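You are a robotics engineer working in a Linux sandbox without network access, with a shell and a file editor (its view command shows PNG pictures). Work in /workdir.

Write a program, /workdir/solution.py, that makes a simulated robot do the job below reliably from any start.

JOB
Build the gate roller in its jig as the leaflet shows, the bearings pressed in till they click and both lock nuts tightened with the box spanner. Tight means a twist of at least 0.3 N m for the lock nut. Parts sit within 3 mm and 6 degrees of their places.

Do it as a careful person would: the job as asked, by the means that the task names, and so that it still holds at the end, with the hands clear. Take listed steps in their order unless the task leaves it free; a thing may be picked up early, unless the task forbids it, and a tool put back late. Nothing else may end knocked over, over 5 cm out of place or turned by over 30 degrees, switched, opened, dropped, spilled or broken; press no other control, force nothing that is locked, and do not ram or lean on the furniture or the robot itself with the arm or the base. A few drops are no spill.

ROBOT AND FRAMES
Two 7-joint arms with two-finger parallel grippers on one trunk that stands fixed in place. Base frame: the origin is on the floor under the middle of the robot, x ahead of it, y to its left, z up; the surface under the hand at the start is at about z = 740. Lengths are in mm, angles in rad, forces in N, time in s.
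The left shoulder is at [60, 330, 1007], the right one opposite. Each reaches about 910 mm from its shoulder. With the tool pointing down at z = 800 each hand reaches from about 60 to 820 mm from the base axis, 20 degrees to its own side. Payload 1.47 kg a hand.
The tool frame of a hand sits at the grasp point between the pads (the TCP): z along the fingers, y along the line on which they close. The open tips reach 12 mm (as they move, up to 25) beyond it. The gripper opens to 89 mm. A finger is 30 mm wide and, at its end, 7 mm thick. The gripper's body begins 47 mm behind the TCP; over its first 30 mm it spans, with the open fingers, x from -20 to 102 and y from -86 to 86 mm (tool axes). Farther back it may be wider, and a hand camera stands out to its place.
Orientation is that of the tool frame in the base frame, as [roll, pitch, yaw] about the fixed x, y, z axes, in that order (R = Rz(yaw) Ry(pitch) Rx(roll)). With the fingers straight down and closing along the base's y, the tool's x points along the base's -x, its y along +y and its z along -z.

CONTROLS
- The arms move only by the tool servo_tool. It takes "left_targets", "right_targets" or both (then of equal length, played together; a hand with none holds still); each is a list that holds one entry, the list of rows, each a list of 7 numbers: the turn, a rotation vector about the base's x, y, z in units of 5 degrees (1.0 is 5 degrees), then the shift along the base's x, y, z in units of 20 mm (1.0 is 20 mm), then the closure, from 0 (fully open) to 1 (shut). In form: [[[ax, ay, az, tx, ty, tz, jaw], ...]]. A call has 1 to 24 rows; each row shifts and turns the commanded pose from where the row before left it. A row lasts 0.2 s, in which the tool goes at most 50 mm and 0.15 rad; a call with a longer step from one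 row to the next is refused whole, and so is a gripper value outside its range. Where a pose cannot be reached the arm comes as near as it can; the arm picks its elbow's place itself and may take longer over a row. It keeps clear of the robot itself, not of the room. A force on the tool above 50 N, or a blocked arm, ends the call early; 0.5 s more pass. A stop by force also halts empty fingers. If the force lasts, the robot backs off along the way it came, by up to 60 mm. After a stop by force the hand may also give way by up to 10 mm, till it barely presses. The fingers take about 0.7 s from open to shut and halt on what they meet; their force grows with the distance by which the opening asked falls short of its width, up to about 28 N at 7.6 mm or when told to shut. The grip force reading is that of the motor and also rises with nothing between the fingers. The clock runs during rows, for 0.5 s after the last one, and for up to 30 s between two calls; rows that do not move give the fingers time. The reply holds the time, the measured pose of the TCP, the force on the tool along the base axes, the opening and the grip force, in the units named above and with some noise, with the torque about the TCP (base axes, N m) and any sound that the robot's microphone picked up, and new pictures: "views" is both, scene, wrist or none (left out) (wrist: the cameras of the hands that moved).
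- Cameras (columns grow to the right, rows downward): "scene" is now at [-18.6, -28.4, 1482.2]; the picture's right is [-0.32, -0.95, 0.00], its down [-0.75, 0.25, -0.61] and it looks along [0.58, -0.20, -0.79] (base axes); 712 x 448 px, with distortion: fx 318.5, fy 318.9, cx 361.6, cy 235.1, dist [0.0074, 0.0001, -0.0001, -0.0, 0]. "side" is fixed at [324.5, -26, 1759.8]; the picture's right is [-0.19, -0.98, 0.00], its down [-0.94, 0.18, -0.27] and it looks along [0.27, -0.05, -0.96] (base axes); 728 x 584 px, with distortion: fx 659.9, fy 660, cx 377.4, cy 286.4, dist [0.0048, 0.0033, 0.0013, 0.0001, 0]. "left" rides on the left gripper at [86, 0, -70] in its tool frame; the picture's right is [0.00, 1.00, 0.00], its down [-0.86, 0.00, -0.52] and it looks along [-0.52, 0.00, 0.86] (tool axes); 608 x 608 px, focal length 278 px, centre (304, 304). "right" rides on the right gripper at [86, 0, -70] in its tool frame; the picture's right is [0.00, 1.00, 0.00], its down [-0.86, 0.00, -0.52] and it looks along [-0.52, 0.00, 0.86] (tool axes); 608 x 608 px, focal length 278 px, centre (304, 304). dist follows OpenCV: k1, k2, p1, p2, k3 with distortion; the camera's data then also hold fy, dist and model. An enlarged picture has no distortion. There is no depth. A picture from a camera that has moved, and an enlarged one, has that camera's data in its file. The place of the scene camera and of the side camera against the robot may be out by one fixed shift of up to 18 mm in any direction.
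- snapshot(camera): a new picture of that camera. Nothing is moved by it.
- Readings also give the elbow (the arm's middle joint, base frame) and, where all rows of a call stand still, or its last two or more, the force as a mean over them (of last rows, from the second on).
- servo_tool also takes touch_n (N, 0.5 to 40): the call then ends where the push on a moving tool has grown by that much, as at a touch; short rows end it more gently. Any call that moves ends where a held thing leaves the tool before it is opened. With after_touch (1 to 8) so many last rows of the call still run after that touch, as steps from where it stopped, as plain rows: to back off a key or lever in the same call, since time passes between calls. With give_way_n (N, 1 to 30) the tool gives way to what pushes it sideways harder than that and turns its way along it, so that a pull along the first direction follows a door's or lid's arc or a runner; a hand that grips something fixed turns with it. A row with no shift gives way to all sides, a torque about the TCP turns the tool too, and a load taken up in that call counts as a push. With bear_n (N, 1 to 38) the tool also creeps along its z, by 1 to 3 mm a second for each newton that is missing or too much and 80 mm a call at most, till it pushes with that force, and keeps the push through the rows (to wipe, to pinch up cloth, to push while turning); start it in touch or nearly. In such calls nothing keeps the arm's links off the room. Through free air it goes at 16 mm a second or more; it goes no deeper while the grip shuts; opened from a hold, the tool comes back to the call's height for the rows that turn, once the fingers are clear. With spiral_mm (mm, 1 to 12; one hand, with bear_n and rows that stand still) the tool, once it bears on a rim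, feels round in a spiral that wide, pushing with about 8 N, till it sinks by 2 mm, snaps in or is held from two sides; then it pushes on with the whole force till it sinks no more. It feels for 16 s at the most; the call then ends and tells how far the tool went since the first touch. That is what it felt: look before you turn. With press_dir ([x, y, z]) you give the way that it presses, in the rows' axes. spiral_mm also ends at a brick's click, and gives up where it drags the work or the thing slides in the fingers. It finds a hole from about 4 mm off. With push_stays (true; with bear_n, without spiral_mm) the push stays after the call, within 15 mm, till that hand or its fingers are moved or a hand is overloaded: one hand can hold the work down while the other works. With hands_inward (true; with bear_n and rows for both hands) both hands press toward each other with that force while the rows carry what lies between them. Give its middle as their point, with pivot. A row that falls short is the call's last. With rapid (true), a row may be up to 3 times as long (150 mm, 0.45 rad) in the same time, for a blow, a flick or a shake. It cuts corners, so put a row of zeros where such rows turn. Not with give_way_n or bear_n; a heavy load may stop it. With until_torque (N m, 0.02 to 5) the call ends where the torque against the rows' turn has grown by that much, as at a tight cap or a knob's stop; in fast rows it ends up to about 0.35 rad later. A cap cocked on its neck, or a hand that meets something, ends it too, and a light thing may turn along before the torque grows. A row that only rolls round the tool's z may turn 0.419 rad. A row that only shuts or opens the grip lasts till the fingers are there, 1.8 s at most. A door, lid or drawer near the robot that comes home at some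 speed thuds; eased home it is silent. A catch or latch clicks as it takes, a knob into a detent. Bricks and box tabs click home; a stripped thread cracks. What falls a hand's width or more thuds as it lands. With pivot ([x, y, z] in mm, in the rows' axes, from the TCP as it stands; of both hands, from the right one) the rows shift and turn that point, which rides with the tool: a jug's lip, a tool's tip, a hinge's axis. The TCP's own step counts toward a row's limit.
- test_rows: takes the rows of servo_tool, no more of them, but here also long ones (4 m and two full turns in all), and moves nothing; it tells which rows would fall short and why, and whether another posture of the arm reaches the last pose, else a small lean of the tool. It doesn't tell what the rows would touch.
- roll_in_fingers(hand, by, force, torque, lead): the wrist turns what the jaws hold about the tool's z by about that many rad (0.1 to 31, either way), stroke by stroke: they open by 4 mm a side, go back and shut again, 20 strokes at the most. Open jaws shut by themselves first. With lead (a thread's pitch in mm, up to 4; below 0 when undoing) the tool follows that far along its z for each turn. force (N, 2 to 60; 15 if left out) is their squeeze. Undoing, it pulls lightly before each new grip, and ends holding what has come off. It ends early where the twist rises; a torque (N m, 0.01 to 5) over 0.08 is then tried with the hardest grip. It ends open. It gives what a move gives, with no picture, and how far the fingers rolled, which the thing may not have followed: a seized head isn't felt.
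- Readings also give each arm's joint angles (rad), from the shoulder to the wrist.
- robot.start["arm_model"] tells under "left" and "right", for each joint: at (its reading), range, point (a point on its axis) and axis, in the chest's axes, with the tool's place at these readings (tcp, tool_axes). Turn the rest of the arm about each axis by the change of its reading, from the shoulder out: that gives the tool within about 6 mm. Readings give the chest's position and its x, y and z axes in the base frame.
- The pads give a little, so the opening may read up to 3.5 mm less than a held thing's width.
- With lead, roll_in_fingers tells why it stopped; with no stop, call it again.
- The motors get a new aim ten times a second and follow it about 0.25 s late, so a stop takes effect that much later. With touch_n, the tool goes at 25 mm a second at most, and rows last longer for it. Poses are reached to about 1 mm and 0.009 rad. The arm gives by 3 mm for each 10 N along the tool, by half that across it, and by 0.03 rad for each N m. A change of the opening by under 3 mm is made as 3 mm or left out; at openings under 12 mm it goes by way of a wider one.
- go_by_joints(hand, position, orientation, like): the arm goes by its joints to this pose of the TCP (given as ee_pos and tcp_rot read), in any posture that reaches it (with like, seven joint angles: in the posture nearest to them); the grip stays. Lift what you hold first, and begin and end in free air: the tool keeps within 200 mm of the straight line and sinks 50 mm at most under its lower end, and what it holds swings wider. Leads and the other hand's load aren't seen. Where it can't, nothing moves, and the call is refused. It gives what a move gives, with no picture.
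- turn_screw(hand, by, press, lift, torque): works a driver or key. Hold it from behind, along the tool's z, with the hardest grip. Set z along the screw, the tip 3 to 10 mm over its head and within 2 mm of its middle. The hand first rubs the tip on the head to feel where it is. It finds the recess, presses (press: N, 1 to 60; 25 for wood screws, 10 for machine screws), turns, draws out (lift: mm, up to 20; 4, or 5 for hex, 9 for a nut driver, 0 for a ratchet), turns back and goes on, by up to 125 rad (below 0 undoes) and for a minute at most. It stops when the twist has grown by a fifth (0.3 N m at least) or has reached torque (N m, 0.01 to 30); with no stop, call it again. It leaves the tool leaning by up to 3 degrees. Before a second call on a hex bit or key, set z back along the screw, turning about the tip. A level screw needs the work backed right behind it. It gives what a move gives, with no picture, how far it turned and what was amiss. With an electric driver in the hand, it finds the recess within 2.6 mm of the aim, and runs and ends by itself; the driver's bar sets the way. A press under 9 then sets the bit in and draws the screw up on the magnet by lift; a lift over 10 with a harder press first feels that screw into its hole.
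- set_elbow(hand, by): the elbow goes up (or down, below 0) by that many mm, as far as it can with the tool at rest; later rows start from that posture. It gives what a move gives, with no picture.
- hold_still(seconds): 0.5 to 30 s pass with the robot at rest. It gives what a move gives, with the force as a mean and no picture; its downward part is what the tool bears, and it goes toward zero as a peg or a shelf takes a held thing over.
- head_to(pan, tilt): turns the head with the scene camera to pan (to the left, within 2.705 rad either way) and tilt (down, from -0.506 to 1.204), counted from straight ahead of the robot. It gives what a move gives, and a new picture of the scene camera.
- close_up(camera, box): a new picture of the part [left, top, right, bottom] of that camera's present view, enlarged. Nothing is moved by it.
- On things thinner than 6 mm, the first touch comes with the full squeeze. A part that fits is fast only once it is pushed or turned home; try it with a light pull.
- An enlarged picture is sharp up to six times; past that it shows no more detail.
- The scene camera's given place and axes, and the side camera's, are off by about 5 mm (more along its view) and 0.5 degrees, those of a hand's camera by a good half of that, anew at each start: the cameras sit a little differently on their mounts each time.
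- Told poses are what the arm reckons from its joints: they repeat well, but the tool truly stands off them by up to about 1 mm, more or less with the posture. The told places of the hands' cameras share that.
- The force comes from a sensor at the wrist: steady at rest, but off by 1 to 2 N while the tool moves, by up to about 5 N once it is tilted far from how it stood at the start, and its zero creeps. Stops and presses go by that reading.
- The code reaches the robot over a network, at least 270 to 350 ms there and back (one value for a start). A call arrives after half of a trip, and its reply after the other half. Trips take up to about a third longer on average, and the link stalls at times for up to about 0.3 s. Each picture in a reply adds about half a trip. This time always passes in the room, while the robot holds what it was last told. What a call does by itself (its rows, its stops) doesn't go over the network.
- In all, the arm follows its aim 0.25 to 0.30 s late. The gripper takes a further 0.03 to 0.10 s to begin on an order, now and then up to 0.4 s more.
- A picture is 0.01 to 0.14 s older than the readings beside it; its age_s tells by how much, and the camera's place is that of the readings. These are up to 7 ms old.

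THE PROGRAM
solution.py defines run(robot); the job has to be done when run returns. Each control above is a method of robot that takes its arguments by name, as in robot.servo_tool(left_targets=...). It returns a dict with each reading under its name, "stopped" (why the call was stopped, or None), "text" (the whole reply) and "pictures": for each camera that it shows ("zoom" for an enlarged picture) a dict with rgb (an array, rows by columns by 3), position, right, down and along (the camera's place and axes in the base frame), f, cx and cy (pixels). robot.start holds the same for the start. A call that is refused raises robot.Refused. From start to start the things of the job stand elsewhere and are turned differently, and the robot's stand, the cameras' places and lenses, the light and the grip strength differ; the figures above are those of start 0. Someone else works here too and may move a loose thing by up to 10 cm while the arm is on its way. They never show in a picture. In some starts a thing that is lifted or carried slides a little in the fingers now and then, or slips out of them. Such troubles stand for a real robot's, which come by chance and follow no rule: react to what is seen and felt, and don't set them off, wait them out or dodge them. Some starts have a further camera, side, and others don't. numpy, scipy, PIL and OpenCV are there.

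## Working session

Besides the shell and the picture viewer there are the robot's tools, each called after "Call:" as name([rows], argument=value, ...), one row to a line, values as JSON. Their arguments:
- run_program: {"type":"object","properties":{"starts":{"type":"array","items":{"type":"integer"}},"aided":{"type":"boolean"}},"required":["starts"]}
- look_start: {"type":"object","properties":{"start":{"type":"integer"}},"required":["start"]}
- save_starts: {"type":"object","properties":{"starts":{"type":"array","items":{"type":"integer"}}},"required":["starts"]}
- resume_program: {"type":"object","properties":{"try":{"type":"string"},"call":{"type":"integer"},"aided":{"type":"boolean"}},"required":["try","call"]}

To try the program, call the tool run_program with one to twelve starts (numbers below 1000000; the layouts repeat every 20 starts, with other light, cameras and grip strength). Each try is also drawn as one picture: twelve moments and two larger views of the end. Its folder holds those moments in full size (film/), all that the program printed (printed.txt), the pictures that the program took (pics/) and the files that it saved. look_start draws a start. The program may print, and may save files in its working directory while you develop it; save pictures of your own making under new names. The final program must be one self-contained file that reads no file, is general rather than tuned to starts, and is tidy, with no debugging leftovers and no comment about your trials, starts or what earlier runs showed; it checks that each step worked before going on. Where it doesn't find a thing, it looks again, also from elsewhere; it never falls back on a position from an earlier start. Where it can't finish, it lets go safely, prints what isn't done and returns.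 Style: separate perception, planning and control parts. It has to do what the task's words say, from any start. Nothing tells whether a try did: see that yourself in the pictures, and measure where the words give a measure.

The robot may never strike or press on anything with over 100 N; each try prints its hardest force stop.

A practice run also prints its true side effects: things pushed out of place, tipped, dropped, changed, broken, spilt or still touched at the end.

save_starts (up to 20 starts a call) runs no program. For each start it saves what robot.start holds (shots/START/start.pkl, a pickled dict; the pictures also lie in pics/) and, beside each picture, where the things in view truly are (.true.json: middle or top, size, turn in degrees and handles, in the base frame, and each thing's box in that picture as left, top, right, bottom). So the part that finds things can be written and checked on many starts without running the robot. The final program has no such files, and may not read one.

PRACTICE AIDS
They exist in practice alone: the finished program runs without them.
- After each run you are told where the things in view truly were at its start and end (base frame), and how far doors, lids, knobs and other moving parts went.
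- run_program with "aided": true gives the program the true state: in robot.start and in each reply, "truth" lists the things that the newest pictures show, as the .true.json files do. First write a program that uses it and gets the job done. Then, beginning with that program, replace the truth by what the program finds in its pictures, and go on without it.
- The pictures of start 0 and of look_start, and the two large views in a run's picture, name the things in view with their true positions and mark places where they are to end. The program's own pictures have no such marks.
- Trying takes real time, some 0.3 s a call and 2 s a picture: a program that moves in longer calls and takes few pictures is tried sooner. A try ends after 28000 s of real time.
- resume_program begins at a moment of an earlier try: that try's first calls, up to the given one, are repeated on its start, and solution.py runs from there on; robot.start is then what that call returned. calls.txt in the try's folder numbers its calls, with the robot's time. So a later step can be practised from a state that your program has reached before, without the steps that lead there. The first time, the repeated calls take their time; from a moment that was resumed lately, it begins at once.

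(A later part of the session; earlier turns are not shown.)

```bash
cd /workdir && cat src/e_control.py src/f_cell.py
```

```text
# =============================================================================
# Control
# =============================================================================

PARKED = {side: Pose([430, sign * 420, 1000], tool_axes(0)) for side, sign in SIGNS.items()}
ELBOW_UP = [0, -0.3, 0, 2.2, 0, 1.2, 0]


class Trouble(Exception):
    """A step did not work."""


class Arm:
    """One arm with its gripper and camera; load is the thing that it holds by its grip, posed in the tool frame."""

    def __init__(self, robot, side, sounds):
        self.robot, self.side, self.sounds = robot, side, sounds
        self.reading = robot.start
        self.jaw = 0.0
        self.optics = Optics()
        self.grip = self.load = None

    # ----- readings

    def _read(self, name):
        return np.array(self.reading[f"{self.side}_{name}"], float)

    @property
    def pose(self):
        return Pose(self._read("ee_pos"), Rotation.from_euler("xyz", self._read("tcp_rot")).as_matrix())

    @property
    def wrist(self):
        """The wrist's turn, counted on past half a turn where the last joint has gone that far."""
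        joint = SIGNS[self.side] * self._read("joint angles")[6]
        return joint + wrap(wrist_turn(self.side, self.pose) - joint)

    @property
    def opening(self):
        return float(self._read("width"))

    @property
    def force(self):
        return self._read("wrist_force")

    @property
    def torque(self):
        return self._read("wrist_torque")

    @property
    def held(self):
        return Thing(self.load.kind, self.pose * self.load.pose)

    @property
    def is_parked(self):
        return self.pose.is_near(PARKED[self.side], 30, 0.3)

    @property
    def is_contorted(self):
        """Whether the elbow or the wrist has wandered from the posture that the planning counts on."""
        joints = self._read("joint angles")
        return abs(joints[2]) > 0.9 or abs(joints[4]) > 2.0

    def is_shut_on(self, width):
        return -4.0 < self.opening - width < 2.0

    # ----- pictures

    def view(self):
        return View(self.robot.snapshot(camera=self.side)["pictures"][self.side], self.optics, self.opening)

    def close_up(self, points, margin):
        """An enlarged picture of some points and of a margin, in mm, round them."""
        camera = self.pose * HAND_CAMERA * self.optics.mount
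        local = camera.inverse()(np.atleast_2d(points))
        local = (local[:, None] + margin * np.vstack([np.eye(3), -np.eye(3)])).reshape(-1, 3)
        pixels = local[:, :2] / np.maximum(local[:, 2:], 1.0) * HAND_FOCAL + HAND_SIZE / 2
        low, high = pixels.min(axis=0), pixels.max(axis=0)
        half = int(np.clip(max(high - low) / 2, 46, HAND_SIZE / 2 - 1))
        u, v = np.clip((low + high) / 2, half, HAND_SIZE - half).astype(int).tolist()
        reply = self.robot.close_up(camera=self.side, box=[u - half, v - half, u + half, v + half])
        return View(reply["pictures"]["zoom"], self.optics, self.opening)

    # ----- moves

    def call(self, control, **arguments):
        self.reading = getattr(self.robot, control)(**arguments)
        if self.reading.get("heard"):
            self.sounds.append(str(self.reading["heard"]))
        return self.reading["stopped"]

    def unfold(self):
        """Goes by the joints to the parking place, into the posture from which all other moves start."""
        self.call("go_by_joints", hand=self.side, position=PARKED[self.side].p.tolist(), orientation=[np.pi, 0, 0], like=ELBOW_UP)

    def lift_elbow(self):
        self.call("set_elbow", hand=self.side, by=300)

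    def send(self, steps, **options):
        """Plays (turn, shift) steps; gives why they were stopped, or None."""
        rows = [[*map(float, np.degrees(spin) / 5), *map(float, np.asarray(shift) / 20), self.jaw] for spin, shift in steps]
        for first in range(0, len(rows), 24):
            stopped = self.call("servo_tool", **{f"{self.side}_targets": [rows[first:first + 24]]}, **options)
            if stopped:
                return stopped
        return None

    def rest(self, rows=1, **options):
        return self.send([(np.zeros(3), np.zeros(3))] * rows, **options)

    def steps(self, legs):
        """Steps from where the tool is along straight legs, each a pose and the longest step toward it."""
        poses = [self.pose]
        for goal, pace in legs:
            poses += between(poses[-1], goal, pace)
        return [(turn_between(here.R, there.R), there.p - here.p) for here, there in zip(poses, poses[1:])]

    def move(self, *poses, pace=40.0):
        """Goes through poses in free air and checks that the last is reached."""
        unloaded = self.force
        for _ in range(3):
            stopped = self.send(self.steps((pose, pace) for pose in poses))
            if stopped:
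                raise Trouble(f"the {self.side} arm was stopped: {stopped}")
            poses = poses[-1:]
            if self.pose.is_near(poses[0], 3.0, 0.03):
                return
            if np.linalg.norm(self.force - unloaded) > 8:
                raise Trouble(f"the {self.side} hand has met something")
        raise Trouble(f"the {self.side} arm does not reach {np.round(poses[0].p)}")

    def feel(self, *legs, touch):
        """Goes along legs till the tool touches something; tells whether it did."""
        return self.send(self.steps(legs), touch_n=touch) is not None

    def nudge(self, shift=(0, 0, 0), spin=0.0, rows=1, **options):
        """Shifts the arm's aim and turns it about the vertical, whether or not the tool can follow."""
        return self.send([(UP * spin / rows, np.divide(shift, rows))] * rows + [(np.zeros(3), np.zeros(3))], **options)

    def settle(self, pose, within=0.35):
        """Works off the last error. Tiny steps do not move the arm, so each goes by way of a hop."""
        for _ in range(4):
            if self.pose.is_near(pose, 1.5, 0.007) and flat_distance(self.pose.p, pose.p) <= within:
                return
            self.move(pose.raised(3), pose, pose, pace=6.0)

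    def open_to(self, opening):
        self.jaw = float(np.clip(1 - opening / FULL_OPENING, 0, 1))
        return self.rest()


# The left hand's survey of the bench as x, y, z, yaw and lean; the right hand's is its mirror image.
SURVEY = ((470, 420, 950, 0, 0), (690, 400, 950, 0, 0.45), (690, 110, 950, 0, 0.45), (600, 230, 930, 0, 0),
          (500, 120, 930, -2.3, 0), (500, 120, 930, -0.2, 0), (500, 120, 930, 1.8, 0))
# Each further survey looks from a little elsewhere.
SURVEY_SHIFTS = ((0, 0, 0), (-45, 50, 0), (-30, -55, 25))
# Where the camera stands for a closer look: how far back toward the shoulder, and how far to the side.
ONE_SIDE, TWO_SIDES = ((0, 0),), ((0, -50), (0, 50))
THREE_SIDES, FOUR_SIDES = ((0, -65), (-75, 0), (0, 65)), ((0, -90), (60, 0), (0, 90), (-90, 0))


class Cell:
    """Both arms and the scene; one arm works at a time."""

    def __init__(self, robot):
        self.sounds = []
        self.arms = {side: Arm(robot, side, self.sounds) for side in SIGNS}
        self.scene = Scene()

    def unfold(self):
        for side in ("right", "left"):
            self.arms[side].unfold()

    def has_heard_click(self):
        return any("snap" in sound or "click" in sound for sound in self.sounds)

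    def holder(self):
        return next((arm for arm in self.arms.values() if arm.load is not None), None)

    def travel(self, arm, goal):
        if arm.is_contorted:
            arm.lift_elbow()
        way = route(self.scene, arm.side, arm.pose, arm.wrist, goal, arm.opening, arm.load)
        arm.move(*way, *between(way[-1], goal, 12.0))

    def park(self, arm):
        if not arm.is_parked:
            self.travel(arm, PARKED[arm.side])
        if arm.is_contorted:
            arm.unfold()

    def use(self, side):
        """An arm in good posture, with the other one parked out of its way."""
        for arm in self.arms.values():
            if arm.side != side or arm.is_contorted:
                self.park(arm)
        return self.arms.get(side)


class Lookout:
    """Carries the cameras to where they can see, and keeps the scene up to date."""

    def __init__(self, cell):
        self.cell, self.scene = cell, cell.scene
        self.shifts = {side: itertools.cycle(SURVEY_SHIFTS) for side in SIGNS}

    @property
    def leaflet(self):
        return self.scene.fixtures.get(LEAFLET)

    def sweep(self, side):
        arm, shift, views = self.cell.use(side), next(self.shifts[side]), []
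        for x, y, z, yaw, lean in SURVEY:
            self.cell.travel(arm, Pose([x, y * SIGNS[side], z], tool_axes(yaw * SIGNS[side], lean)).shifted(shift))
            views.append(arm.view())
        return views

    def survey(self):
        """Calibrates the hand cameras and finds all that is on the bench; gives the jig."""
        views = []
        for side, arm in self.cell.arms.items():
            own = self.sweep(side)
            arm.optics.wood = wood_colour(own)
            arm.optics.mount, mismatch = calibrate_mount(own)
            say(side, HAND_CAMERA.R @ arm.optics.mount.p, mismatch)
            if mismatch > 1.0:
                raise Trouble(f"the pictures of the {side} camera do not fit together")
            views += own
        fixtures = self.scene.fixtures = find_fixtures(views)
        for kind in (JIG, SPANNER_STAND):
            if kind not in fixtures:
                raise Trouble(f"no {kind.name} is to be found")
        self.scene.loose = find_parts(views, list(fixtures.values()), self.leaflet)
        for t in self.scene.things(): say(t)
        close_ups = self.look_at(fixtures[JIG].pose.p, 215, JIG.radius, TWO_SIDES)
        fixtures[JIG] = fit_board(JIG, close_ups or views, fixtures[JIG].pose)
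        say(fixtures[JIG])
        return fixtures[JIG]

    def look_at(self, point, height, radius, offsets):
        """Close-ups of a point, each from some way back and to the side."""
        arm, views = self.cell.use(nearest_side(point)), []
        for offset in offsets:
            pose = look_pose(self.scene, arm.side, point, height, radius, offset)
            if pose is not None:
                self.cell.travel(arm, pose)
                views.append(arm.close_up(point, radius))
        return views

    def look_from_above(self, guess):
        kinds, near = (PLATE, COVER) if guess.kind in (PLATE, COVER) else (guess.kind,), guess.pose.p
        views = self.look_at(near, 200 if PLATE in kinds else 165, min(guess.kind.radius, 75) + 16,
                             TWO_SIDES if guess.kind in (PLATE, COVER, NUT, SPANNER) else ONE_SIDE)
        return max(filter(None, (measure(kind, views, near, self.leaflet) for kind in kinds)), key=lambda t: t.score, default=None)

    def look_all_round(self, kind, near):
        views = self.look_at(near, 160 + kind.extent, search_range(kind) + kind.extent + 4, THREE_SIDES)
        return search_pose(kind, views, near) if len(views) > 1 else None

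    def admit(self, thing):
        """Enters a freshly measured thing into the scene, unless it is a part that is built in already."""
        if thing is None or any(other.kind is thing.kind and other.pose.is_near(thing.pose, 7, np.pi) for other in self.scene.built):
            return None
        self.scene.loose = [thing, *(other for other in self.scene.loose
                                     if other.kind is not thing.kind or flat_distance(other.pose.p, thing.pose.p) > 10)]
        return thing

    def inspect(self, guess):
        """Takes a close look at a loose thing. What it shows takes the guess's place in the scene."""
        if guess not in self.scene.loose:
            return None
        is_plate = guess.kind in (PLATE, COVER)
        thing = self.look_from_above(guess) if guess.is_upright or is_plate else guess
        if thing is not None and not is_plate and (thing.score < GOOD_SCORE or not thing.is_upright):
            thing = self.look_all_round(thing.kind, thing.pose(thing.kind.middle))
        say('inspect', guess, thing)
        self.scene.loose.remove(guess)
        return self.admit(thing)

    def search(self, kind, views, middle, half, last_seen):
        """Goes through what wide views show that may be a part of a kind: upright things, then spots of its colours."""
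        known = self.scene.things()
        new = find_parts(views, known, self.leaflet, middle, half)
        say('new', new)
        self.scene.loose += new
        for thing in map(self.inspect, [guess for guess in new if guess.kind.marks is kind.marks]):
            if thing is not None and thing.kind is kind:
                return thing
        likely = [guess for guess in new if guess.score > 0.75 and guess in self.scene.loose]
        spots = [spot for spot in find_spots(kind, views, self.scene.fixtures, middle, half) if not accounts_for(known, kind, spot)]
        spots.sort(key=lambda spot: (accounts_for(likely, kind, spot), flat_distance(spot, last_seen)))
        say('spots', spots)
        for spot in spots[:len(views)]:
            thing = self.admit(self.look_all_round(kind, spot))
            if thing is not None:
                self.scene.loose = [other for other in self.scene.loose if other not in new or thing.distance(other.pose.p) > 15]
                return thing
        return None

    def search_round(self, kind, last_seen):
        views = self.look_at(np.array([*last_seen[:2], BENCH_Z]), 260, 200, FOUR_SIDES)
        return self.search(kind, views, last_seen[:2], (190, 190), last_seen)

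    def search_everywhere(self, kind, last_seen):
        views = [view for side in SIGNS for view in self.sweep(side)]
        self.scene.loose = []
        return self.search(kind, views, BENCH_MIDDLE, BENCH_HALF, last_seen)

    def locate(self, kind):
        """A loose part of a kind, freshly measured: where it was, else round about there, else anywhere."""
        last_seen = self.scene.fixtures[JIG].pose.p
        for guess in sorted((thing for thing in self.scene.loose if thing.kind.marks is kind.marks), key=lambda t: t.kind is not kind):
            last_seen = guess.pose.p
            thing = self.inspect(guess) or self.search_round(kind, last_seen)
            if thing is None:
                break
            if thing.kind is kind:
                return thing
        thing = self.search_everywhere(kind, last_seen)
        if thing is None:
            raise Trouble(f"no {kind.name} is to be found")
        return thing
```

```bash
cd /workdir && cat src/g_hands.py src/h_job.py
```

```text
class Handler:
    """Takes things, carries them and slides them into seats."""

    def __init__(self, cell):
        self.cell, self.scene = cell, cell.scene

    def grasp(self, thing, grip):
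        """Shuts a hand on a thing. The hold counts as failed until the thing is in the fingers."""
        arm, name = self.cell.use(grip.side), thing.kind.name
        self.scene.failed_holds.append(thing.pose * grip.tool)
        arm.open_to(grip.opening)
        self.cell.travel(arm, backed_off(thing.pose * grip.tool, APPROACH))
        seen = realign(thing, arm.close_up(thing.pose(part_points(thing.kind)), 8))
        say('hover', seen.score, seen.pose.p - thing.pose.p)
        if seen.score < 0.3:
            raise Trouble(f"the {name} is no longer where it was")
        thing.pose = seen.pose
        taking = thing.pose * grip.tool
        arm.settle(backed_off(taking, APPROACH), within=0.6)
        arm.feel((backed_off(taking, 12), 3.0), (taking, 1.5), (taking, 1.5), touch=5)
        say('down', arm.pose.p - taking.p)
        if not arm.pose.is_near(taking, 2.5, 0.03):
            raise Trouble(f"something is in the way at the {name}")
        arm.open_to(0)
        say('shut', arm.opening, arm.force)
        if not arm.is_shut_on(grip.handle.width):
            arm.open_to(grip.opening)
            raise Trouble(f"the fingers missed the {name}")
        arm.grip, arm.load = grip, Thing(thing.kind, arm.pose.inverse() * thing.pose)
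        self.scene.loose.remove(thing)
        self.scene.failed_holds.pop()
        return arm

    def pick(self, thing, grip):
        arm = self.grasp(thing, grip)
        was_stopped = arm.feel((arm.pose.raised(clear_height(self.scene, thing)), 4.0), touch=11)
        if not arm.is_shut_on(grip.handle.width):
            raise Trouble(f"the {thing.kind.name} has slipped")
        if was_stopped:
            self.scene.failed_holds.append(thing.pose * grip.tool)
            arm.feel((thing.pose * grip.tool, 2.0), touch=14)
            self.let_go(arm, 0.0)
            raise Trouble(f"the {thing.kind.name} did not come along")
        return arm

    def see_load(self, arm):
        """Measures how the load sits in the fingers."""
        held = arm.held
        if not arm.is_shut_on(arm.grip.handle.width):
            raise Trouble(f"the {held.kind.name} has slipped")
        marks, margin = ([[45, 0, 0], [-45, 0, 0], [0, 0, -SPANNER.height]], 14) if held.kind is SPANNER else ([0, 0, 0], min(held.kind.radius, 75) + 10)
        view = arm.close_up(held.pose(marks), margin)
        seen = follow(held, [view], (1.0, 1.0, 0.6, 0.02, 0.02, 0.015), (3.0, 3.0, 3.0, 0.1, 0.1, 0.03))
        new = view.tool.inverse() * seen.pose
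        say('in hand', seen.score, new.p, new.p - arm.load.pose.p, turn_between(arm.load.pose.R, new.R), arm.opening)
        if seen.score < LEAST_SCORE:
            raise Trouble(f"the {held.kind.name} does not sit in the fingers as it should")
        arm.load.pose = new

    def take_aim(self, arm, seat, goal):
        """Measures the seat's anchor with the very camera, held the same way, that measures the load."""
        over = (goal * arm.load.pose.inverse()).raised(seat.depth - seat.short + AIMING_HEIGHT)
        marks = seat.anchor.pose(seat.edges.points[::4])
        self.cell.travel(arm, sight_pose(self.scene, arm.side, over, arm.opening, arm.load, marks))
        is_long = np.ptp(marks, axis=0).max() > 30
        fit = fit_edges([arm.close_up(marks, 9)], seat.edges, seat.anchor.pose, (1.3, 1.3, 0, 0, 0, 0.008 * is_long))
        say('aim', fit.score(), fit.pose.p - seat.anchor.pose.p)
        if fit.score() < 0.3:
            raise Trouble(f"the place for the {seat.kind.name} does not show")
        goal, seat.anchor.pose = fit.pose * seat.anchor.pose.inverse() * goal, fit.pose
        return goal

    def slide_in(self, arm, seat, goal, beyond=2.0):
        """Brings the load down to its goal in a seat; gives how far short of it the load has stopped."""
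        if seat.edges is not None:
            goal = self.take_aim(arm, seat, goal)
        depth = seat.depth - seat.short
        self.cell.travel(arm, (goal * arm.load.pose.inverse()).raised(depth + AIMING_HEIGHT))
        self.see_load(arm)
        home = goal * arm.load.pose.inverse()
        arm.move(home.raised(depth + 4), home.raised(depth + 4), pace=6.0)
        arm.settle(home.raised(depth + 4))
        return self.lower(arm, home, depth, beyond)

    def lower(self, arm, home, depth, beyond):
        """Feels the tool down to a pose, searching round if the load stops on the mouth, which lies at this depth above it."""
        def gap():
            return arm.pose.p[2] - home.p[2]

        for touch in (6, 9, 9, 12):
            arm.feel(*((home.raised(height), pace) for height, pace in ((depth - 4, 1.0), (3, 3.0), (-beyond, 1.0))
                       if -beyond <= height < gap()), touch=touch)
            say('slide', arm.pose.p - home.p, depth, arm.force)
            if gap() < 1.6 or not arm.is_shut_on(arm.grip.handle.width):
                break
            if touch > 6 and gap() > depth - 3:
                arm.rest(3, bear_n=8, spiral_mm=3, press_dir=[0, 0, -1])
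                say('spiral', arm.pose.p - home.p, arm.force)
                home = Pose([*arm.pose.p[:2], home.p[2]], home.R)
        return gap()

    def let_go(self, arm, rise, play=6.0):
        """Opens the fingers and draws them up; the load becomes a loose thing again."""
        thing = arm.held
        arm.open_to(arm.grip.handle.width + play)
        arm.grip = arm.load = None
        self.scene.loose.insert(0, thing)
        arm.move(drawn_in(arm.side, arm.pose.raised(rise)), pace=10.0)

    def put(self, arm, seat, goal):
        gap = self.slide_in(arm, seat, goal)
        if gap > max(2.5, seat.depth - seat.short - 3):
            raise Trouble(f"the {seat.kind.name} does not go into its place")
        self.let_go(arm, max(seat.depth - seat.short, 10) + AIMING_HEIGHT - gap)

    def push_down(self, thing, grip):
        """Takes hold of a part that hangs on its way into a seat, and leads it on."""
        arm, height = self.grasp(thing, grip), thing.pose.p[2] - grip.goal.p[2]
        gap = self.lower(arm, arm.pose.raised(-height), np.inf, 2.0)
        self.let_go(arm, height - gap + HOVER)

    def set_aside(self, arm):
        """Sets the load down on a bare part of the bench, as nearly upright as the hold allows."""
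        home = bench_pose(self.scene, arm.side, arm.load, arm.opening)
        say('aside', home, arm.load)
        if home is None:
            raise Trouble(f"there is no room to set the {arm.load.kind.name} down")
        self.scene.failed_holds.append(home)
        self.cell.travel(arm, home.raised(20))
        arm.feel((home.raised(5), 3.0), (home.raised(-3), 1.0), touch=5)
        self.scene.failed_holds.pop()
        say('set', arm.pose.p - home.p)
        self.let_go(arm, 1.0, arm.grip.handle.play)
        arm.move(drawn_in(arm.side, arm.pose * Pose(-UP * 45)), pace=8.0)

    def shove(self, thing):
        """Pushes a thing that the fingers do not get round to where they may."""
        arm = self.cell.use(nearest_side(thing.pose.p))
        poses = shove_poses(self.scene, arm.side, thing)
        say('shove', poses)
        if poses is None:
            raise Trouble(f"there is no way to take the {thing.kind.name}")
        arm.open_to(0)
        self.cell.travel(arm, poses[0].raised(APPROACH))
        arm.feel(*((pose, 3.0) for pose in poses), touch=8)
        arm.move(arm.pose.raised(APPROACH), pace=10.0)

    def recover(self):
        """After a step has failed: both hands end free and empty."""
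        for arm in self.cell.arms.values():
            if arm.load is not None and arm.opening < 3.0:
                lost, arm.grip, arm.load = arm.held, None, None
                lost.pose = Pose([*lost.pose.p[:2], self.scene.level_under(lost.pose.p) + lost.kind.height])
                self.scene.loose.insert(0, lost)
            if not arm.is_parked:
                arm.feel((drawn_in(arm.side, backed_off(arm.pose, APPROACH)), 5.0), touch=14)
            if arm.load is not None:
                self.set_aside(arm)


# =============================================================================
# The job
# =============================================================================

MOST_MOVES = 16
PLATE_IN_JIG = Pose(UP * (JIG_FLOOR + 5))
PRESS_LEAN, PRESS_OPENING, MOST_PRESS = 0.35, 13.0, 43.0
LEFT_FOR_SPANNER = 2.2
STROKE = 2.6
TIGHTENING_TORQUE, ENOUGH_TORQUE = 0.5, 0.42


class Job:
    def __init__(self, robot):
        self.cell = Cell(robot)
        self.scene, self.lookout, self.handler = self.cell.scene, Lookout(self.cell), Handler(self.cell)
        self.setbacks = (Trouble, robot.Refused)
        self.to_do = [*(f"build in the {kind.name}" for kind in [PLATE, *(seat.kind for seat in seats_on(None))]),
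                      "tighten the first lock nut", "tighten the second lock nut", "put the spanner back", "check the work"]

    def persist(self, step, *arguments):
        """Repeats a step until it gives a result, freeing the hands after each setback."""
        for _ in range(MOST_MOVES):
            try:
                result = step(*arguments)
                if result:
                    return result
            except self.setbacks as setback:
                print(f"Setback: {setback}")
                say('SETBACK', setback)
                self.free_hands()
        raise Trouble("several attempts did not help")

    def tick_off(self, step, *arguments):
        result = self.persist(step, *arguments)
        say('DONE', self.to_do[0])
        self.to_do.pop(0)
        save_state(self.cell, str(len(self.to_do)))
        return result

    def free_hands(self):
        for _ in range(3):
            try:
                return self.handler.recover()
            except self.setbacks as setback:
                print(f"Setback: {setback}")
                say('SETBACK', setback)

    def sides_for(self, thing):
        return sorted(SIGNS, key=lambda side: side != nearest_side(thing.pose.p))

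    # ----- parts

    def make_handy(self, thing):
        """Sets a thing that no one grip brings to its seat down where, and how, it is easier to take."""
        grip = grip_for_bench(self.scene, thing, self.sides_for(thing))
        say('handy', grip)
        if grip is None:
            self.handler.shove(thing)
        else:
            self.handler.set_aside(self.handler.pick(thing, grip))

    def bring(self, thing, seat):
        grip = grip_for_seat(self.scene, thing, seat, self.sides_for(thing), square=thing.kind is NUT)
        say(grip)
        if grip is None:
            self.make_handy(thing)
        elif thing.kind is NUT:
            self.start_nut(self.handler.pick(thing, grip), seat, grip.goal)
        else:
            self.handler.put(self.handler.pick(thing, grip), seat, grip.goal)

    def ease_down(self, thing, seat):
        """A part that hangs above its seat is led on down, since pulling at it could lift the whole work."""
        thing.pose = Pose.level(thing.pose.p, thing.pose.yaw)
        below = Seat(thing.kind, None, thing.pose.raised(-seat.height_of(thing)), seat.short, 2 * np.pi, short=seat.short)
        grip = grip_for_seat(self.scene, thing, below, self.sides_for(thing))
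        say('ease', grip)
        if grip is None:
            raise Trouble(f"there is no way to take the {thing.kind.name}")
        self.handler.push_down(thing, grip)

    def build_in(self, seat):
        """One move toward a filled seat; gives the part once it is seen to sit there."""
        thing = self.lookout.locate(seat.kind)
        height = seat.height_of(thing)
        say('height', height)
        if height is None or height < -4.0:
            self.bring(thing, seat)
        elif seat.kind is NUT and height > LEFT_FOR_SPANNER + 1.5:
            self.run_nut_down(thing, height)
        elif seat.kind is not NUT and height > seat.short + 2.5:
            self.ease_down(thing, seat)
        else:
            if seat.kind is BEARING:
                self.press_bearing(seat, thing)
            self.cell.sounds.clear()
            self.scene.loose.remove(thing)
            self.scene.built.append(Thing(thing.kind, Pose.level([*thing.pose.p[:2], seat.pose.p[2]], thing.pose.yaw)))
            return self.scene.built[-1]
        return None

    def press_bearing(self, seat, bearing):
        """Presses with the corners of the leaning finger tips, one each side of the axle, so that none bears on the wheel."""
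        arm = self.cell.use(nearest_side(bearing.pose.p))
        axes = tool_axes(bearing_from_shoulder(arm.side, bearing.pose.p), PRESS_LEAN)
        home = Pose([*bearing.pose.p[:2], seat.pose.p[2]] - axes @ [-FINGER_HALF_WIDTH, 0, tip_reach(PRESS_OPENING)], axes)
        arm.open_to(PRESS_OPENING)
        self.cell.travel(arm, home.raised(34))
        arm.settle(home.raised(34))
        unloaded, pushed = arm.force, np.zeros(3)
        self.walk_in(arm, home)
        while not self.cell.has_heard_click() and (arm.force - unloaded)[2] < MOST_PRESS and pushed[2] > -50:
            step = np.array([*0.25 * (arm.force - unloaded)[:2], -3.0 if (arm.force - unloaded)[2] < 25 else -1.5])
            pushed = np.zeros(3) if arm.nudge(step) else pushed + step
            if not pushed.any():
                break
        say('pressed', self.cell.has_heard_click(), arm.force, pushed, arm.pose.p - home.p)
        arm.nudge(-pushed, rows=4)
        arm.move(home.raised(38), pace=10.0)
        if not self.cell.has_heard_click():
            raise Trouble("the bearing did not click")

    @staticmethod
    def walk_in(arm, home):
        """Gets the finger tips down on a bearing that lies square in its wheel. A cocked one is tapped in by its edges."""
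        ahead = turn(UP * home.yaw) @ [8.0, 0, 0]
        for touch in (6, 10, 16, 16):
            arm.feel((home.raised(11), 3.0), (home.raised(-4), 1.0), touch=4)
            say('press touch', arm.pose.p - home.p, arm.opening)
            if arm.pose.p[2] - home.p[2] > 12:
                raise Trouble("the fingers do not get down to the bearing")
            if arm.pose.p[2] - home.p[2] < 3.2:
                return
            for spot in (home.shifted(ahead), home.shifted(-ahead)):
                arm.move(arm.pose.raised(3), spot.raised(12), pace=5.0)
                arm.feel((spot.raised(-10), 1.0), touch=touch)
                say('tap', arm.pose.p - spot.p, arm.force)
            arm.move(arm.pose.raised(3), home.raised(13), pace=5.0)
        raise Trouble("the bearing sticks on its way into the wheel")

    # ----- nuts

    def start_nut(self, arm, seat, goal):
        """Sets a nut on its axle and gives it a first turn."""
        if self.handler.slide_in(arm, seat, goal) > 2.0:
            raise Trouble("the nut does not sit on its axle")
        arm.call("roll_in_fingers", hand=arm.side, by=2 * np.pi, force=15, lead=THREAD_PITCH)
        self.handler.let_go(arm, HOVER)

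    def run_nut_down(self, nut, height):
        """Turns a nut on with the fingers, stopping well before it bears on the cover."""
        arm = self.cell.use(nearest_side(nut.pose.p))
        hold = Pose([0, 0, tip_reach(17) - 8.0], tool_axes(0))
        taking = min((pose * hold for pose in same_poses(Pose.level(nut.pose.p, nut.pose.yaw), NUT.period)),
                     key=lambda pose: awkwardness(arm.side, pose))
        arm.open_to(26)
        self.cell.travel(arm, taking.raised(18))
        arm.settle(taking.raised(18))
        if arm.feel((taking, 2.0), (taking, 2.0), touch=5):
            raise Trouble("the fingers do not get round the nut")
        angle = 2 * np.pi * (height - LEFT_FOR_SPANNER) / THREAD_PITCH
        arm.call("roll_in_fingers", hand=arm.side, by=min(angle, 25.0), force=15, lead=THREAD_PITCH)
        arm.move(arm.pose.raised(HOVER), pace=10.0)

    def socket_seat(self, seat, nut):
        """The spanner's place on a nut: its handle across two flats, its socket just clear of the cover."""
        height = seat.pose.p[2] - NUT.height + SPANNER.height + 1.5
        return Seat(SPANNER, None, Pose.level([*nut.pose.p[:2], height], nut.pose.yaw + np.pi / 6), 12.0, NUT.period)

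    def spanner_for(self, seat):
        """One move toward an arm that holds the spanner and reaches a seat with it; gives that arm once there is one."""
        def turns_freely(side):
            return stretch(side, Pose(seat.pose.p, tool_axes(0)).raised(36)) <= MOST_STRETCH

        arm = self.cell.holder()
        if arm is not None:
            return arm if turns_freely(arm.side) else self.handler.set_aside(arm)
        spanner = self.lookout.locate(SPANNER)
        grip = grip_for_seat(self.scene, spanner, seat, [side for side in self.sides_for(spanner) if turns_freely(side)], square=True)
        return self.handler.pick(spanner, grip) if grip else self.make_handy(spanner)

    def tighten(self, seat, nut):
        """One move toward a tight nut, mostly a stroke of the spanner; tells whether the nut is tight."""
        arm = self.spanner_for(self.socket_seat(seat, nut))
        if arm is None:
            return False

        def wound_back(socket):
            return min(same_poses(socket.pose, socket.period),
                       key=lambda goal: abs(wrist_turn(arm.side, goal * arm.load.pose.inverse()) - STROKE + 0.4))

        over = (wound_back(self.socket_seat(seat, nut)) * arm.load.pose.inverse()).raised(HOVER)
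        self.cell.travel(arm, sight_pose(self.scene, arm.side, over, arm.opening, arm.load, nut.pose(NUT.edges.points[::8])))
        seen = measure(NUT, [arm.close_up(nut.pose.p, 22)], nut.pose.p)
        say('nut', seen)
        if seen is None or seat.height_of(seen) is None:
            raise Trouble("the nut does not show on its axle")
        nut.pose = Pose.level([*seen.pose.p[:2], nut.pose.p[2]], seen.pose.yaw)
        socket = self.socket_seat(seat, nut)
        if self.handler.slide_in(arm, socket, wound_back(socket), beyond=0.0) > 2.5:
            raise Trouble("the spanner does not go over the nut")
        twist = self.stroke(arm)
        if arm.feel((arm.pose.raised(HOVER), 4.0), touch=12):
            raise Trouble("the spanner does not come off the nut")
        return twist >= ENOUGH_TORQUE

    def stroke(self, arm):
        """Turns the spanner on a nut as far as the wrist goes or till the nut is tight; gives the twist at the end."""
        start, unloaded, foot = arm.pose, arm.torque[2], Pose(arm.held.pose([0, 0, -SPANNER.height]))
        poses = [turned(foot, -angle) * foot.inverse() * start for angle in np.arange(0.07, arm.wrist + STROKE, 0.07)]
        if not arm.send(arm.steps((pose, 10.0) for pose in poses), until_torque=0.15):
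            arm.rest()
        twist = arm.torque[2] - unloaded
        for step in range(30):
            if twist >= TIGHTENING_TORQUE or arm.wrist < -MOST_WRIST_TURN or (step > 2 and twist < 0.12):
                break
            arm.nudge(spin=-0.04)
            twist = arm.torque[2] - unloaded
            say('twist', twist, arm.pose, arm.opening, arm.force)
        for _ in range(8):
            arm.nudge(spin=0.03)
            if arm.torque[2] - unloaded < 0.04:
                break
        return twist

    def put_spanner_back(self, seat):
        """One move toward the spanner on its stand; tells whether it is seen there."""
        if self.cell.holder() is None:
            height = seat.height_of(self.lookout.locate(SPANNER))
            if height is not None and abs(height) < 4.0:
                return True
        arm = self.spanner_for(seat)
        if arm is not None:
            self.handler.put(arm, seat, min(same_poses(seat.pose, seat.period),
                                            key=lambda goal: awkwardness(arm.side, goal * arm.load.pose.inverse())))
        return False

    # ----- the whole

    def check(self, seats):
        """Tells whether both nuts are seen down on the cover, over the jig's holes; then all under them is in place too."""
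        jig = self.scene.fixtures[JIG].pose
        for seat in seats:
            nut = self.lookout.look_from_above(Thing(NUT, seat.pose))
            say('check', nut, nut and jig.inverse()(nut.pose.p) - seat.local.p - PLATE_IN_JIG.p)
            if nut is None or not nut.pose.is_near(jig * PLATE_IN_JIG * seat.local, 4.0, np.pi):
                raise Trouble("a lock nut does not show in its place")
        return True

    def do(self):
        self.cell.unfold()
        jig = self.persist(self.lookout.survey)
        seats = seats_on(self.tick_off(self.build_in, Seat(PLATE, jig, PLATE_IN_JIG, 8.0, 2 * np.pi, JIG.edges)))
        parts = {seat: self.tick_off(self.build_in, seat) for seat in seats}
        nut_seats = [seat for seat in seats if seat.kind is NUT]
        for seat in nut_seats:
            self.tick_off(self.tighten, seat, parts[seat])
        self.tick_off(self.put_spanner_back, Seat(SPANNER, self.scene.fixtures[SPANNER_STAND], Pose(UP * SPANNER.height),
                                                  PEG_HEIGHT, np.pi, SPANNER_STAND.edges))
        self.tick_off(self.check, nut_seats)

    def withdraw(self):
        self.cell.use(None)
        return True


def run(robot):
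    job = Job(robot)
    for stage in (job.do, functools.partial(job.persist, job.withdraw)):
        try:
            stage()
        except job.setbacks as setback:
            print(f"Stopped: {setback}.")
    print(f"Not done: {', '.join(job.to_do)}." if job.to_do else "The gate roller is built and both lock nuts are tight.")
```

```bash
cd /workdir && cat src/c_find.py src/c_stray.py
```

```text
def wood_colour(views):
    return np.median(np.concatenate([view.rgb[:330:6, ::6].reshape(-1, 3) for view in views]), axis=0).astype(np.float32)


def cue_map(views, colour, grid, leaflet):
    """A material's cue on a grid, as a mean over the views in which those from straight above count most."""
    total, weight = np.zeros(grid.size[::-1], np.float32), np.full(grid.size[::-1], 1e-3, np.float32)
    for view in views:
        rows, columns = view.rgb.shape[:2]
        rays = view.rays(np.dstack(np.meshgrid(np.linspace(0, columns, 16), np.linspace(0, rows, 16))))
        steepness = np.maximum(0, -(rays @ view.camera.R[2]) / np.linalg.norm(rays, axis=2))
        worth = cv2.resize(steepness.astype(np.float32) ** 8, (columns, rows)) * view.free_of(leaflet)
        both = grid.redraw(view, np.dstack([view.cues[colour] * worth, worth]))
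        total += both[..., 0]
        weight += both[..., 1]
    return total / weight


def pattern(kind, yaw, step):
    """A filter that gives 1 where a cue fills a kind's marks and none of its blanks."""
    size = int(max(np.hypot(abs(x) + a, abs(y) + b) + outer for x, y, a, b, _, outer in kind.blanks) / step) + 1
    columns, rows = np.meshgrid(*[np.arange(-size, size + 1, dtype=np.float32) * step] * 2)
    xs, ys = columns * np.cos(yaw) + rows * np.sin(yaw), rows * np.cos(yaw) - columns * np.sin(yaw)

    def spread(patches):
        inside = np.zeros(xs.shape, np.float32)
        for x, y, half_x, half_y, inner, outer in patches:
            away = np.hypot(np.maximum(abs(xs - x) - half_x, 0), np.maximum(abs(ys - y) - half_y, 0))
            inside += (away >= inner) & (away <= outer)
        return inside / inside.sum()

    return spread(kind.marks) - spread(kind.blanks)


def match(kind, views, centre, half, leaflet=None, least=0.3, most=8, step=None):
    """Places round a centre, at its height, where a kind's colour pattern shows; the best first."""
    step = step or float(np.clip(kind.radius / 25, 0.8, 1.8 if kind.colours[0] == "steel" else 3.0))
    grid = Grid(Pose(centre), np.asarray(half) + min(kind.radius, 120) + 10, step)
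    cue = cue_map(views, kind.colours[0], grid, leaflet)
    if cue.max() < least:
        return []
    best, best_yaw = np.full(cue.shape, -1, np.float32), np.zeros(cue.shape, np.float32)
    for yaw in np.arange(0, kind.period, max(2.5 / kind.radius, 0.03)) if kind.period >= np.pi else [0.0]:
        score = cv2.filter2D(cue, -1, pattern(kind, yaw, step), borderType=cv2.BORDER_CONSTANT)
        best_yaw[score > best] = yaw
        best = np.maximum(best, score)
    found = []
    while len(found) < most:
        _, score, _, cell = cv2.minMaxLoc(best)
        if score < least:
            break
        place = grid.point(cell)
        if np.all(np.abs(place - centre)[:2] <= half):
            found.append(Thing(kind, Pose.level(place, best_yaw[cell[::-1]]), score))
        cv2.circle(best, cell, int(min(1.5 * kind.radius, 40) / step), -1, -1)
    return found


def turned(pose, angle):
    """A pose turned about its own z."""
    return pose * Pose.level((0, 0, 0), angle)


def best_fit(fits, *groups):
    return max(fits, key=lambda fit: fit.score(*groups))


def fit_ring(kind, views, guess):
    flat = fit_edges(views, kind.edges, guess, (1.2, 1.2, 1.2, 0, 0, 0))
    free = best_fit(fit_edges(views, kind.edges, start, (1.2, 1.2, 4, 0.15, 0.15, 0)) for start in (guess, flat.pose))
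    fit = flat if flat.score() > free.score() - 0.06 else free
    return Thing(kind, fit.pose, fit.score())


def fit_nut(kind, views, guess, doubt=(0.8, 0.8, 2.0, 0.3, 0.3, 0.0)):
    collar = fit_edges(views, kind.edges.only("collar"), guess, doubt, starts=150)
    fit = best_fit(fit_edges(views, kind.edges, turned(collar.pose, yaw), [*np.multiply(doubt[:5], 0.3), 0.1], starts=20)
                   for yaw in np.linspace(0, kind.period, 6, endpoint=False))
    return Thing(kind, fit.pose, fit.score())


def fit_block(kind, views, guess):
    fit = best_fit(fit_edges(views, kind.edges, turned(guess, yaw) * Pose((0, y, 0)), (1.5, 1.5, 2, 0.01, 0.01, 0.05), starts=30)
                   for y in (0, -4, 4) for yaw in (0, -0.1, 0.1))

    def stem_roughness(side):
        points = fit.pose([[x, side * y, -9] for x in (-3, 0, 3) for y in np.arange(36, 52, 0.25)])
        rows = [cv2.remap(view.tones, view.project(points).astype(np.float32).reshape(3, -1, 2), None, cv2.INTER_LINEAR)
                for view in views if view.shows(points).all()]
        return np.mean(np.abs(np.diff(rows, axis=2))) if rows else 0.0

    return Thing(kind, turned(fit.pose, np.pi * (stem_roughness(1) > stem_roughness(-1))), fit.score("holes"))


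def fit_plate(kind, views, guess):
    """Either plate: its green outline first, then the studs or holes, which tell it from the other and its way round."""
    outline = kind.edges.only("outline")
    rough = fit_edges(views, outline, guess, (4, 4, 8, 0.15, 0.12, 0.06), "green")
    rough = fit_edges(views, outline, rough.pose, (1, 1, 3, 0.1, 0.04, 0.02), "green")
    groups = ("holes",) if kind is COVER else ("axles", "pins")
    fit = best_fit((fit_edges(views, kind.edges, turned(rough.pose, yaw), (0.3, 0.3, 0.6, 0.025, 0.008, 0.004))
                    for yaw in (0, np.pi)), *groups)
    return Thing(kind, fit.pose, 0.7 * fit.score(*groups) + 0.4 * fit.score("outline"))


def fit_spanner(kind, views, guess):
    rough = fit_edges(views, kind.edges.only("handle"), guess, (2, 2, 3, 0, 0.01, 0.04), "red")
    fit = fit_edges(views, kind.edges.only("handle"), rough.pose, (1, 1, 2, 0, 0.01, 0.02))
    return Thing(kind, fit.pose, fit.score())


def fit_board(kind, views, guess):
    views = sorted(views, key=lambda view: flat_distance(view.camera.p, guess.p))[:4]
    fit = best_fit(fit_edges(views, kind.edges, turned(guess, yaw), (1.5, 1.5, 0.4, 0, 0, 0.015), starts=30) for yaw in (0, np.pi))
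    return Thing(kind, fit.pose, fit.score())


FITTERS = {SPACER: fit_ring, BEARING: fit_ring, WHEEL: fit_ring, NUT: fit_nut, BLOCK: fit_block, PLATE: fit_plate,
           COVER: fit_plate, SPANNER: fit_spanner}
LEAST_SCORE, GOOD_SCORE = 0.36, 0.62


def measure(kind, views, near, leaflet=None):
    """The exact pose of a thing that close-ups show near a point, or None."""
    guesses = []
    for z in near[2] + np.array([0, -6, 6, 12, 20, 28]):
        guesses += match(kind, views, [near[0], near[1], z], 20, leaflet, least=0.25, most=1)
    best = None
    for guess in sorted(guesses, key=lambda thing: -thing.score)[:3]:
        thing = FITTERS[kind](kind, views, guess.pose)
        if best is None or thing.score > best.score:
            best = thing
    return best if best is not None and best.score >= LEAST_SCORE else None



BENCH_MIDDLE, BENCH_HALF = (640.0, 0.0), (330.0, 640.0)
BOARDS = (JIG, RACK, NUT_STAND, SPANNER_STAND)
# Kind, the height at which its top is looked for, and the least score; the most distinct kinds come first.
LOOSE_PARTS = ((SPANNER, 856, 0.7), (PLATE, 760, 0.7), (BEARING, 749, 0.42), (WHEEL, 758, 0.58),
               (BLOCK, 767, 0.6), (NUT, 764, 0.4), (SPACER, 749, 0.4))


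def find_fixtures(views):
    """The leaflet and the boards, from views of the whole bench."""
    def anywhere(kind, z, leaflet, least, most):
        return match(kind, views, [*BENCH_MIDDLE, z], BENCH_HALF, leaflet, least, most)

    found = {LEAFLET: thing for thing in anywhere(LEAFLET, BENCH_Z + LEAFLET.height, None, 0.4, 1)}
    for kind in BOARDS:
        least = 0.7
        for guess in anywhere(kind, BENCH_Z + kind.height, found.get(LEAFLET), 0.3, 4):
            thing = fit_board(kind, views, guess.pose)
            if guess.score + thing.score > least:
                found[kind], least = thing, guess.score + thing.score
    return found


def find_parts(views, known, leaflet, middle=BENCH_MIDDLE, half=BENCH_HALF):
    """Roughly where loose parts lie that are not among the known things. Both plates are listed as axle plates."""
    def is_part_of(guess, thing):
        if thing.kind in BOARDS or (thing.kind in (PLATE, COVER) and guess.kind is not PLATE):
            return False
        return thing.distance([*guess.pose.p[:2], thing.pose.p[2] - 2]) < (22 if guess.kind is PLATE is thing.kind else 3)

    found = []
    for kind, z, least in LOOSE_PARTS:
        for guess in match(kind, views, [*middle, z], half, leaflet, least):
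            if not any(is_part_of(guess, thing) for thing in known + found):
                found.append(guess)
    return found


def follow(thing, views, *doubts):
    """A thing's pose from new views, close to where it was. A wider doubt counts only if it fits clearly better."""
    best = None
    for doubt in doubts:
        fit = fit_edges(views, thing.kind.edges, thing.pose, np.multiply(doubt, [1, 1, 1, 1, 1, thing.kind.period > 0]), starts=120)
        if best is None or fit.score() > best.score() + 0.04:
            best = fit
    return Thing(thing.kind, best.pose, best.score())


def realign(thing, view):
    """A thing shifted on its level to where one more view shows it."""
    edges = (thing.kind.edges if thing.is_upright else thing.kind.all_edges).posed(Pose(R=thing.pose.R))
    fit = fit_edges([view], edges, Pose(thing.pose.p), (1.3, 1.3, 0, 0, 0, 0), starts=120)
    return Thing(thing.kind, Pose(fit.pose.p, thing.pose.R), fit.score())


EDGE_WAYS = 8


@functools.lru_cache(maxsize=None)
def attitudes(kind, step=0.2):
    """Rotations that cover all the ways in which a kind of part may lie."""
    count, rotations = int(4 * np.pi / step ** 2), []
    for i in range(count // 2 if kind.is_reversible else count):
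        rotations += [(2.39996 * i, np.arccos(1 - (2 * i + 1) / count), spin) for spin in np.arange(0, kind.whole_turn or step, step)]
    return Rotation.from_euler("ZYZ", rotations).as_matrix().astype(np.float32)


def edge_layers(view, grid):
    """For each of some directions, how near each cell of a grid lies to an edge of the view that runs that way."""
    fine = Grid(grid.frame, grid.middle * grid.step, grid.step / 3)
    tones = fine.redraw(view, view.tones)
    dx, dy = cv2.Sobel(tones, -1, 1, 0) / 4, cv2.Sobel(tones, -1, 0, 1) / 4
    doubled = np.sum((dx + 1j * dy) ** 2, axis=2) * cv2.erode(fine.redraw(view, view.free_of_gripper), np.ones((5, 5)))
    crests = cv2.Canny((1000 * dx).astype(np.int16), (1000 * dy).astype(np.int16), 15, 15, L2gradient=True) > 0
    layers = []
    for way in np.arange(EDGE_WAYS) * 2 * np.pi / EDGE_WAYS:
        strength = crests * abs(doubled) / (abs(doubled) + 0.15 ** 2) * ramp(-np.cos(np.angle(doubled) - way), 0.4, 0.85)
        spread = cv2.GaussianBlur(cv2.dilate(strength.astype(np.float32), cv2.getStructuringElement(cv2.MORPH_ELLIPSE, (7, 7))), (0, 0), 1.5)
        layers.append(spread[::3, ::3])
    return layers


def attitude_scores(kind, view, centre, shifts, cell):
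    """How well a view's edges and colours fit a part at each shift from a centre, attitude by attitude."""
    eye = view.camera.p - centre
    frame = Pose(centre, Rotation.align_vectors([eye], [UP])[0].as_matrix())
    distance, flat = np.linalg.norm(eye), (frame.R[:, :2] / cell).astype(np.float32)
    places = np.round(shifts @ flat / (1 - shifts @ frame.R[:, 2:] / distance)).astype(int)
    span, reach = np.abs(places).max(), int(1.25 * kind.extent / cell)
    grid, slots = Grid(frame, (span + reach) * cell, cell), (places + span) @ [1, 2 * span + 1]
    layers = np.array([*edge_layers(view, grid), grid.redraw(view, view.cue_of(kind))])
    windows = np.lib.stride_tricks.sliding_window_view((100 * layers).astype(np.uint8), (2 * span + 1,) * 2, axis=(1, 2))
    edges = kind.all_edges.where(slice(None, None, 3))
    body = np.random.default_rng(0).choice(np.vstack([0.7 * solid.surface() + 0.3 * solid.centre for solid in kind.solids]), 30)
    for rotation in attitudes(kind):
        shown = edges.shown_to(kind.middle + eye @ rotation)
        points, tangents = (np.vstack([edges.points[shown], body]) - kind.middle) @ rotation.T, edges.tangents[shown] @ rotation.T @ flat
        cells = np.clip(np.round(points @ flat / (1 - points @ frame.R[:, 2:] / distance)).astype(int) + reach, 0, 2 * reach)
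        ways = np.full(len(points), EDGE_WAYS)
        ways[:len(tangents)] = np.round(np.arctan2(tangents[:, 1], tangents[:, 0]) * EDGE_WAYS / np.pi) % EDGE_WAYS
        total = windows[ways, cells[:, 1], cells[:, 0]].sum(axis=0, dtype=np.uint16)
        yield (total / (len(cells) + 8)).take(slots)


def colour_contrast(thing, view):
    """How much more of its own colours a view shows inside a thing's outline than round it."""
    inside = np.zeros(view.rgb.shape[:2], np.uint8)
    for solid in thing.kind.solids:
        cv2.fillConvexPoly(inside, cv2.convexHull(view.project(thing.pose(solid.surface())).astype(np.int32)), 1)
    away = cv2.distanceTransform(1 - inside, cv2.DIST_L2, 3) / view.scale(thing.pose.p)
    cue, around = view.cue_of(thing.kind), ((away > 1) & (away < 6)).astype(np.uint8)
    return cv2.mean(cue, inside & view.free_of_gripper)[0] - cv2.mean(cue, around & view.free_of_gripper)[0]


def search_range(kind):
    """How far a part's middle may lie from the spot where its colour shows."""
    return 12 + 0.4 * kind.extent + np.linalg.norm(kind.solids[0].centre - kind.middle)


def search_pose(kind, views, near):
    """The pose of a part that close-ups from several sides show near a point, however it lies; or None."""
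    cell, half, depth = kind.extent / 16, search_range(kind), max(28.0, 0.6 * kind.extent)
    across, heights = np.arange(-half, half, cell), np.arange(max(-depth, BENCH_Z - near[2]), depth, 2 * cell)
    shifts = np.stack(np.meshgrid(across, across, heights), axis=-1).reshape(-1, 3)
    totals = map(sum, zip(*(attitude_scores(kind, view, near, shifts, cell) for view in views)))
    scores, places = zip(*((total.max(), near + shifts[total.argmax()]) for total in totals))
    guesses = []
    for i in np.argsort(scores)[:-400:-1]:
        guess = Pose(places[i], attitudes(kind)[i])
        if len(guesses) < 16 and not any(guess.is_near(other, 3 * cell, 0.3) for other in guesses):
            guesses.append(guess)
    edges, doubt = kind.all_edges.posed(Pose(-kind.middle)), (cell, cell, cell, 0.07, 0.07, 0.07 * (kind.period > 0))
    fits = sorted((fit_edges(views, edges, guess, doubt, starts=30) for guess in guesses), key=Fit.score)
    fit = best_fit(fit_edges(views, edges, each.pose, doubt) for each in fits[-3:])
    thing = Thing(kind, fit.pose * Pose(-kind.middle), fit.score())
    if kind.is_reversible and thing.pose.R[2, 2] < 0:
        thing.pose *= kind.turned_over
    contrast = np.mean([colour_contrast(thing, view) for view in views])
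    say('search', thing, contrast)
    return thing if thing.score > 0.4 and contrast > 0.12 and thing.score + contrast > 0.72 else None


def find_spots(kind, views, fixtures, middle, half):
    """Points on the bench, or higher up over the jig, where a kind's colours show in a patch of about a part's size."""
    def patches(grid):
        cue = np.max([cue_map(views, colour, grid, fixtures.get(LEAFLET)) for colour in kind.colours], axis=0)
        return cv2.GaussianBlur(cue, (0, 0), 7 / grid.step) * (cv2.GaussianBlur(cue, (0, 0), 55 / grid.step) < 0.25)

    grids = [Grid(Pose([*middle, BENCH_Z + height]), np.add(half, 100), 2.5) for height in (min(kind.extent, 25), 40, 66)]
    levels = np.array([patches(grid) for grid in grids])
    levels[1:] *= fixtures[JIG].distance(grids[0].point(np.dstack(np.meshgrid(*map(np.arange, grids[0].size))))) < 5
    strength, spots = levels.max(axis=0), []
    strength *= strength == cv2.dilate(strength, np.ones((3, 3)))
    while strength.max() > 0.18:
        cell = cv2.minMaxLoc(strength)[3]
        spots.append(grids[levels[:, cell[1], cell[0]].argmax()].point(cell))
        cv2.circle(strength, cell, int(1.3 * search_range(kind) / grids[0].step), 0, -1)
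    return [spot for spot in spots if np.all(np.abs(spot[:2] - middle) < half)]


def accounts_for(things, kind, spot):
    """Whether one of some things may be what shows a kind's colours at a spot."""
    column = spot + np.outer(np.arange(-30, 31, 6), UP)
    return any(thing.distance(column).min() < 8 for thing in things if thing.kind not in BOARDS and set(thing.kind.colours) & set(kind.colours))
```

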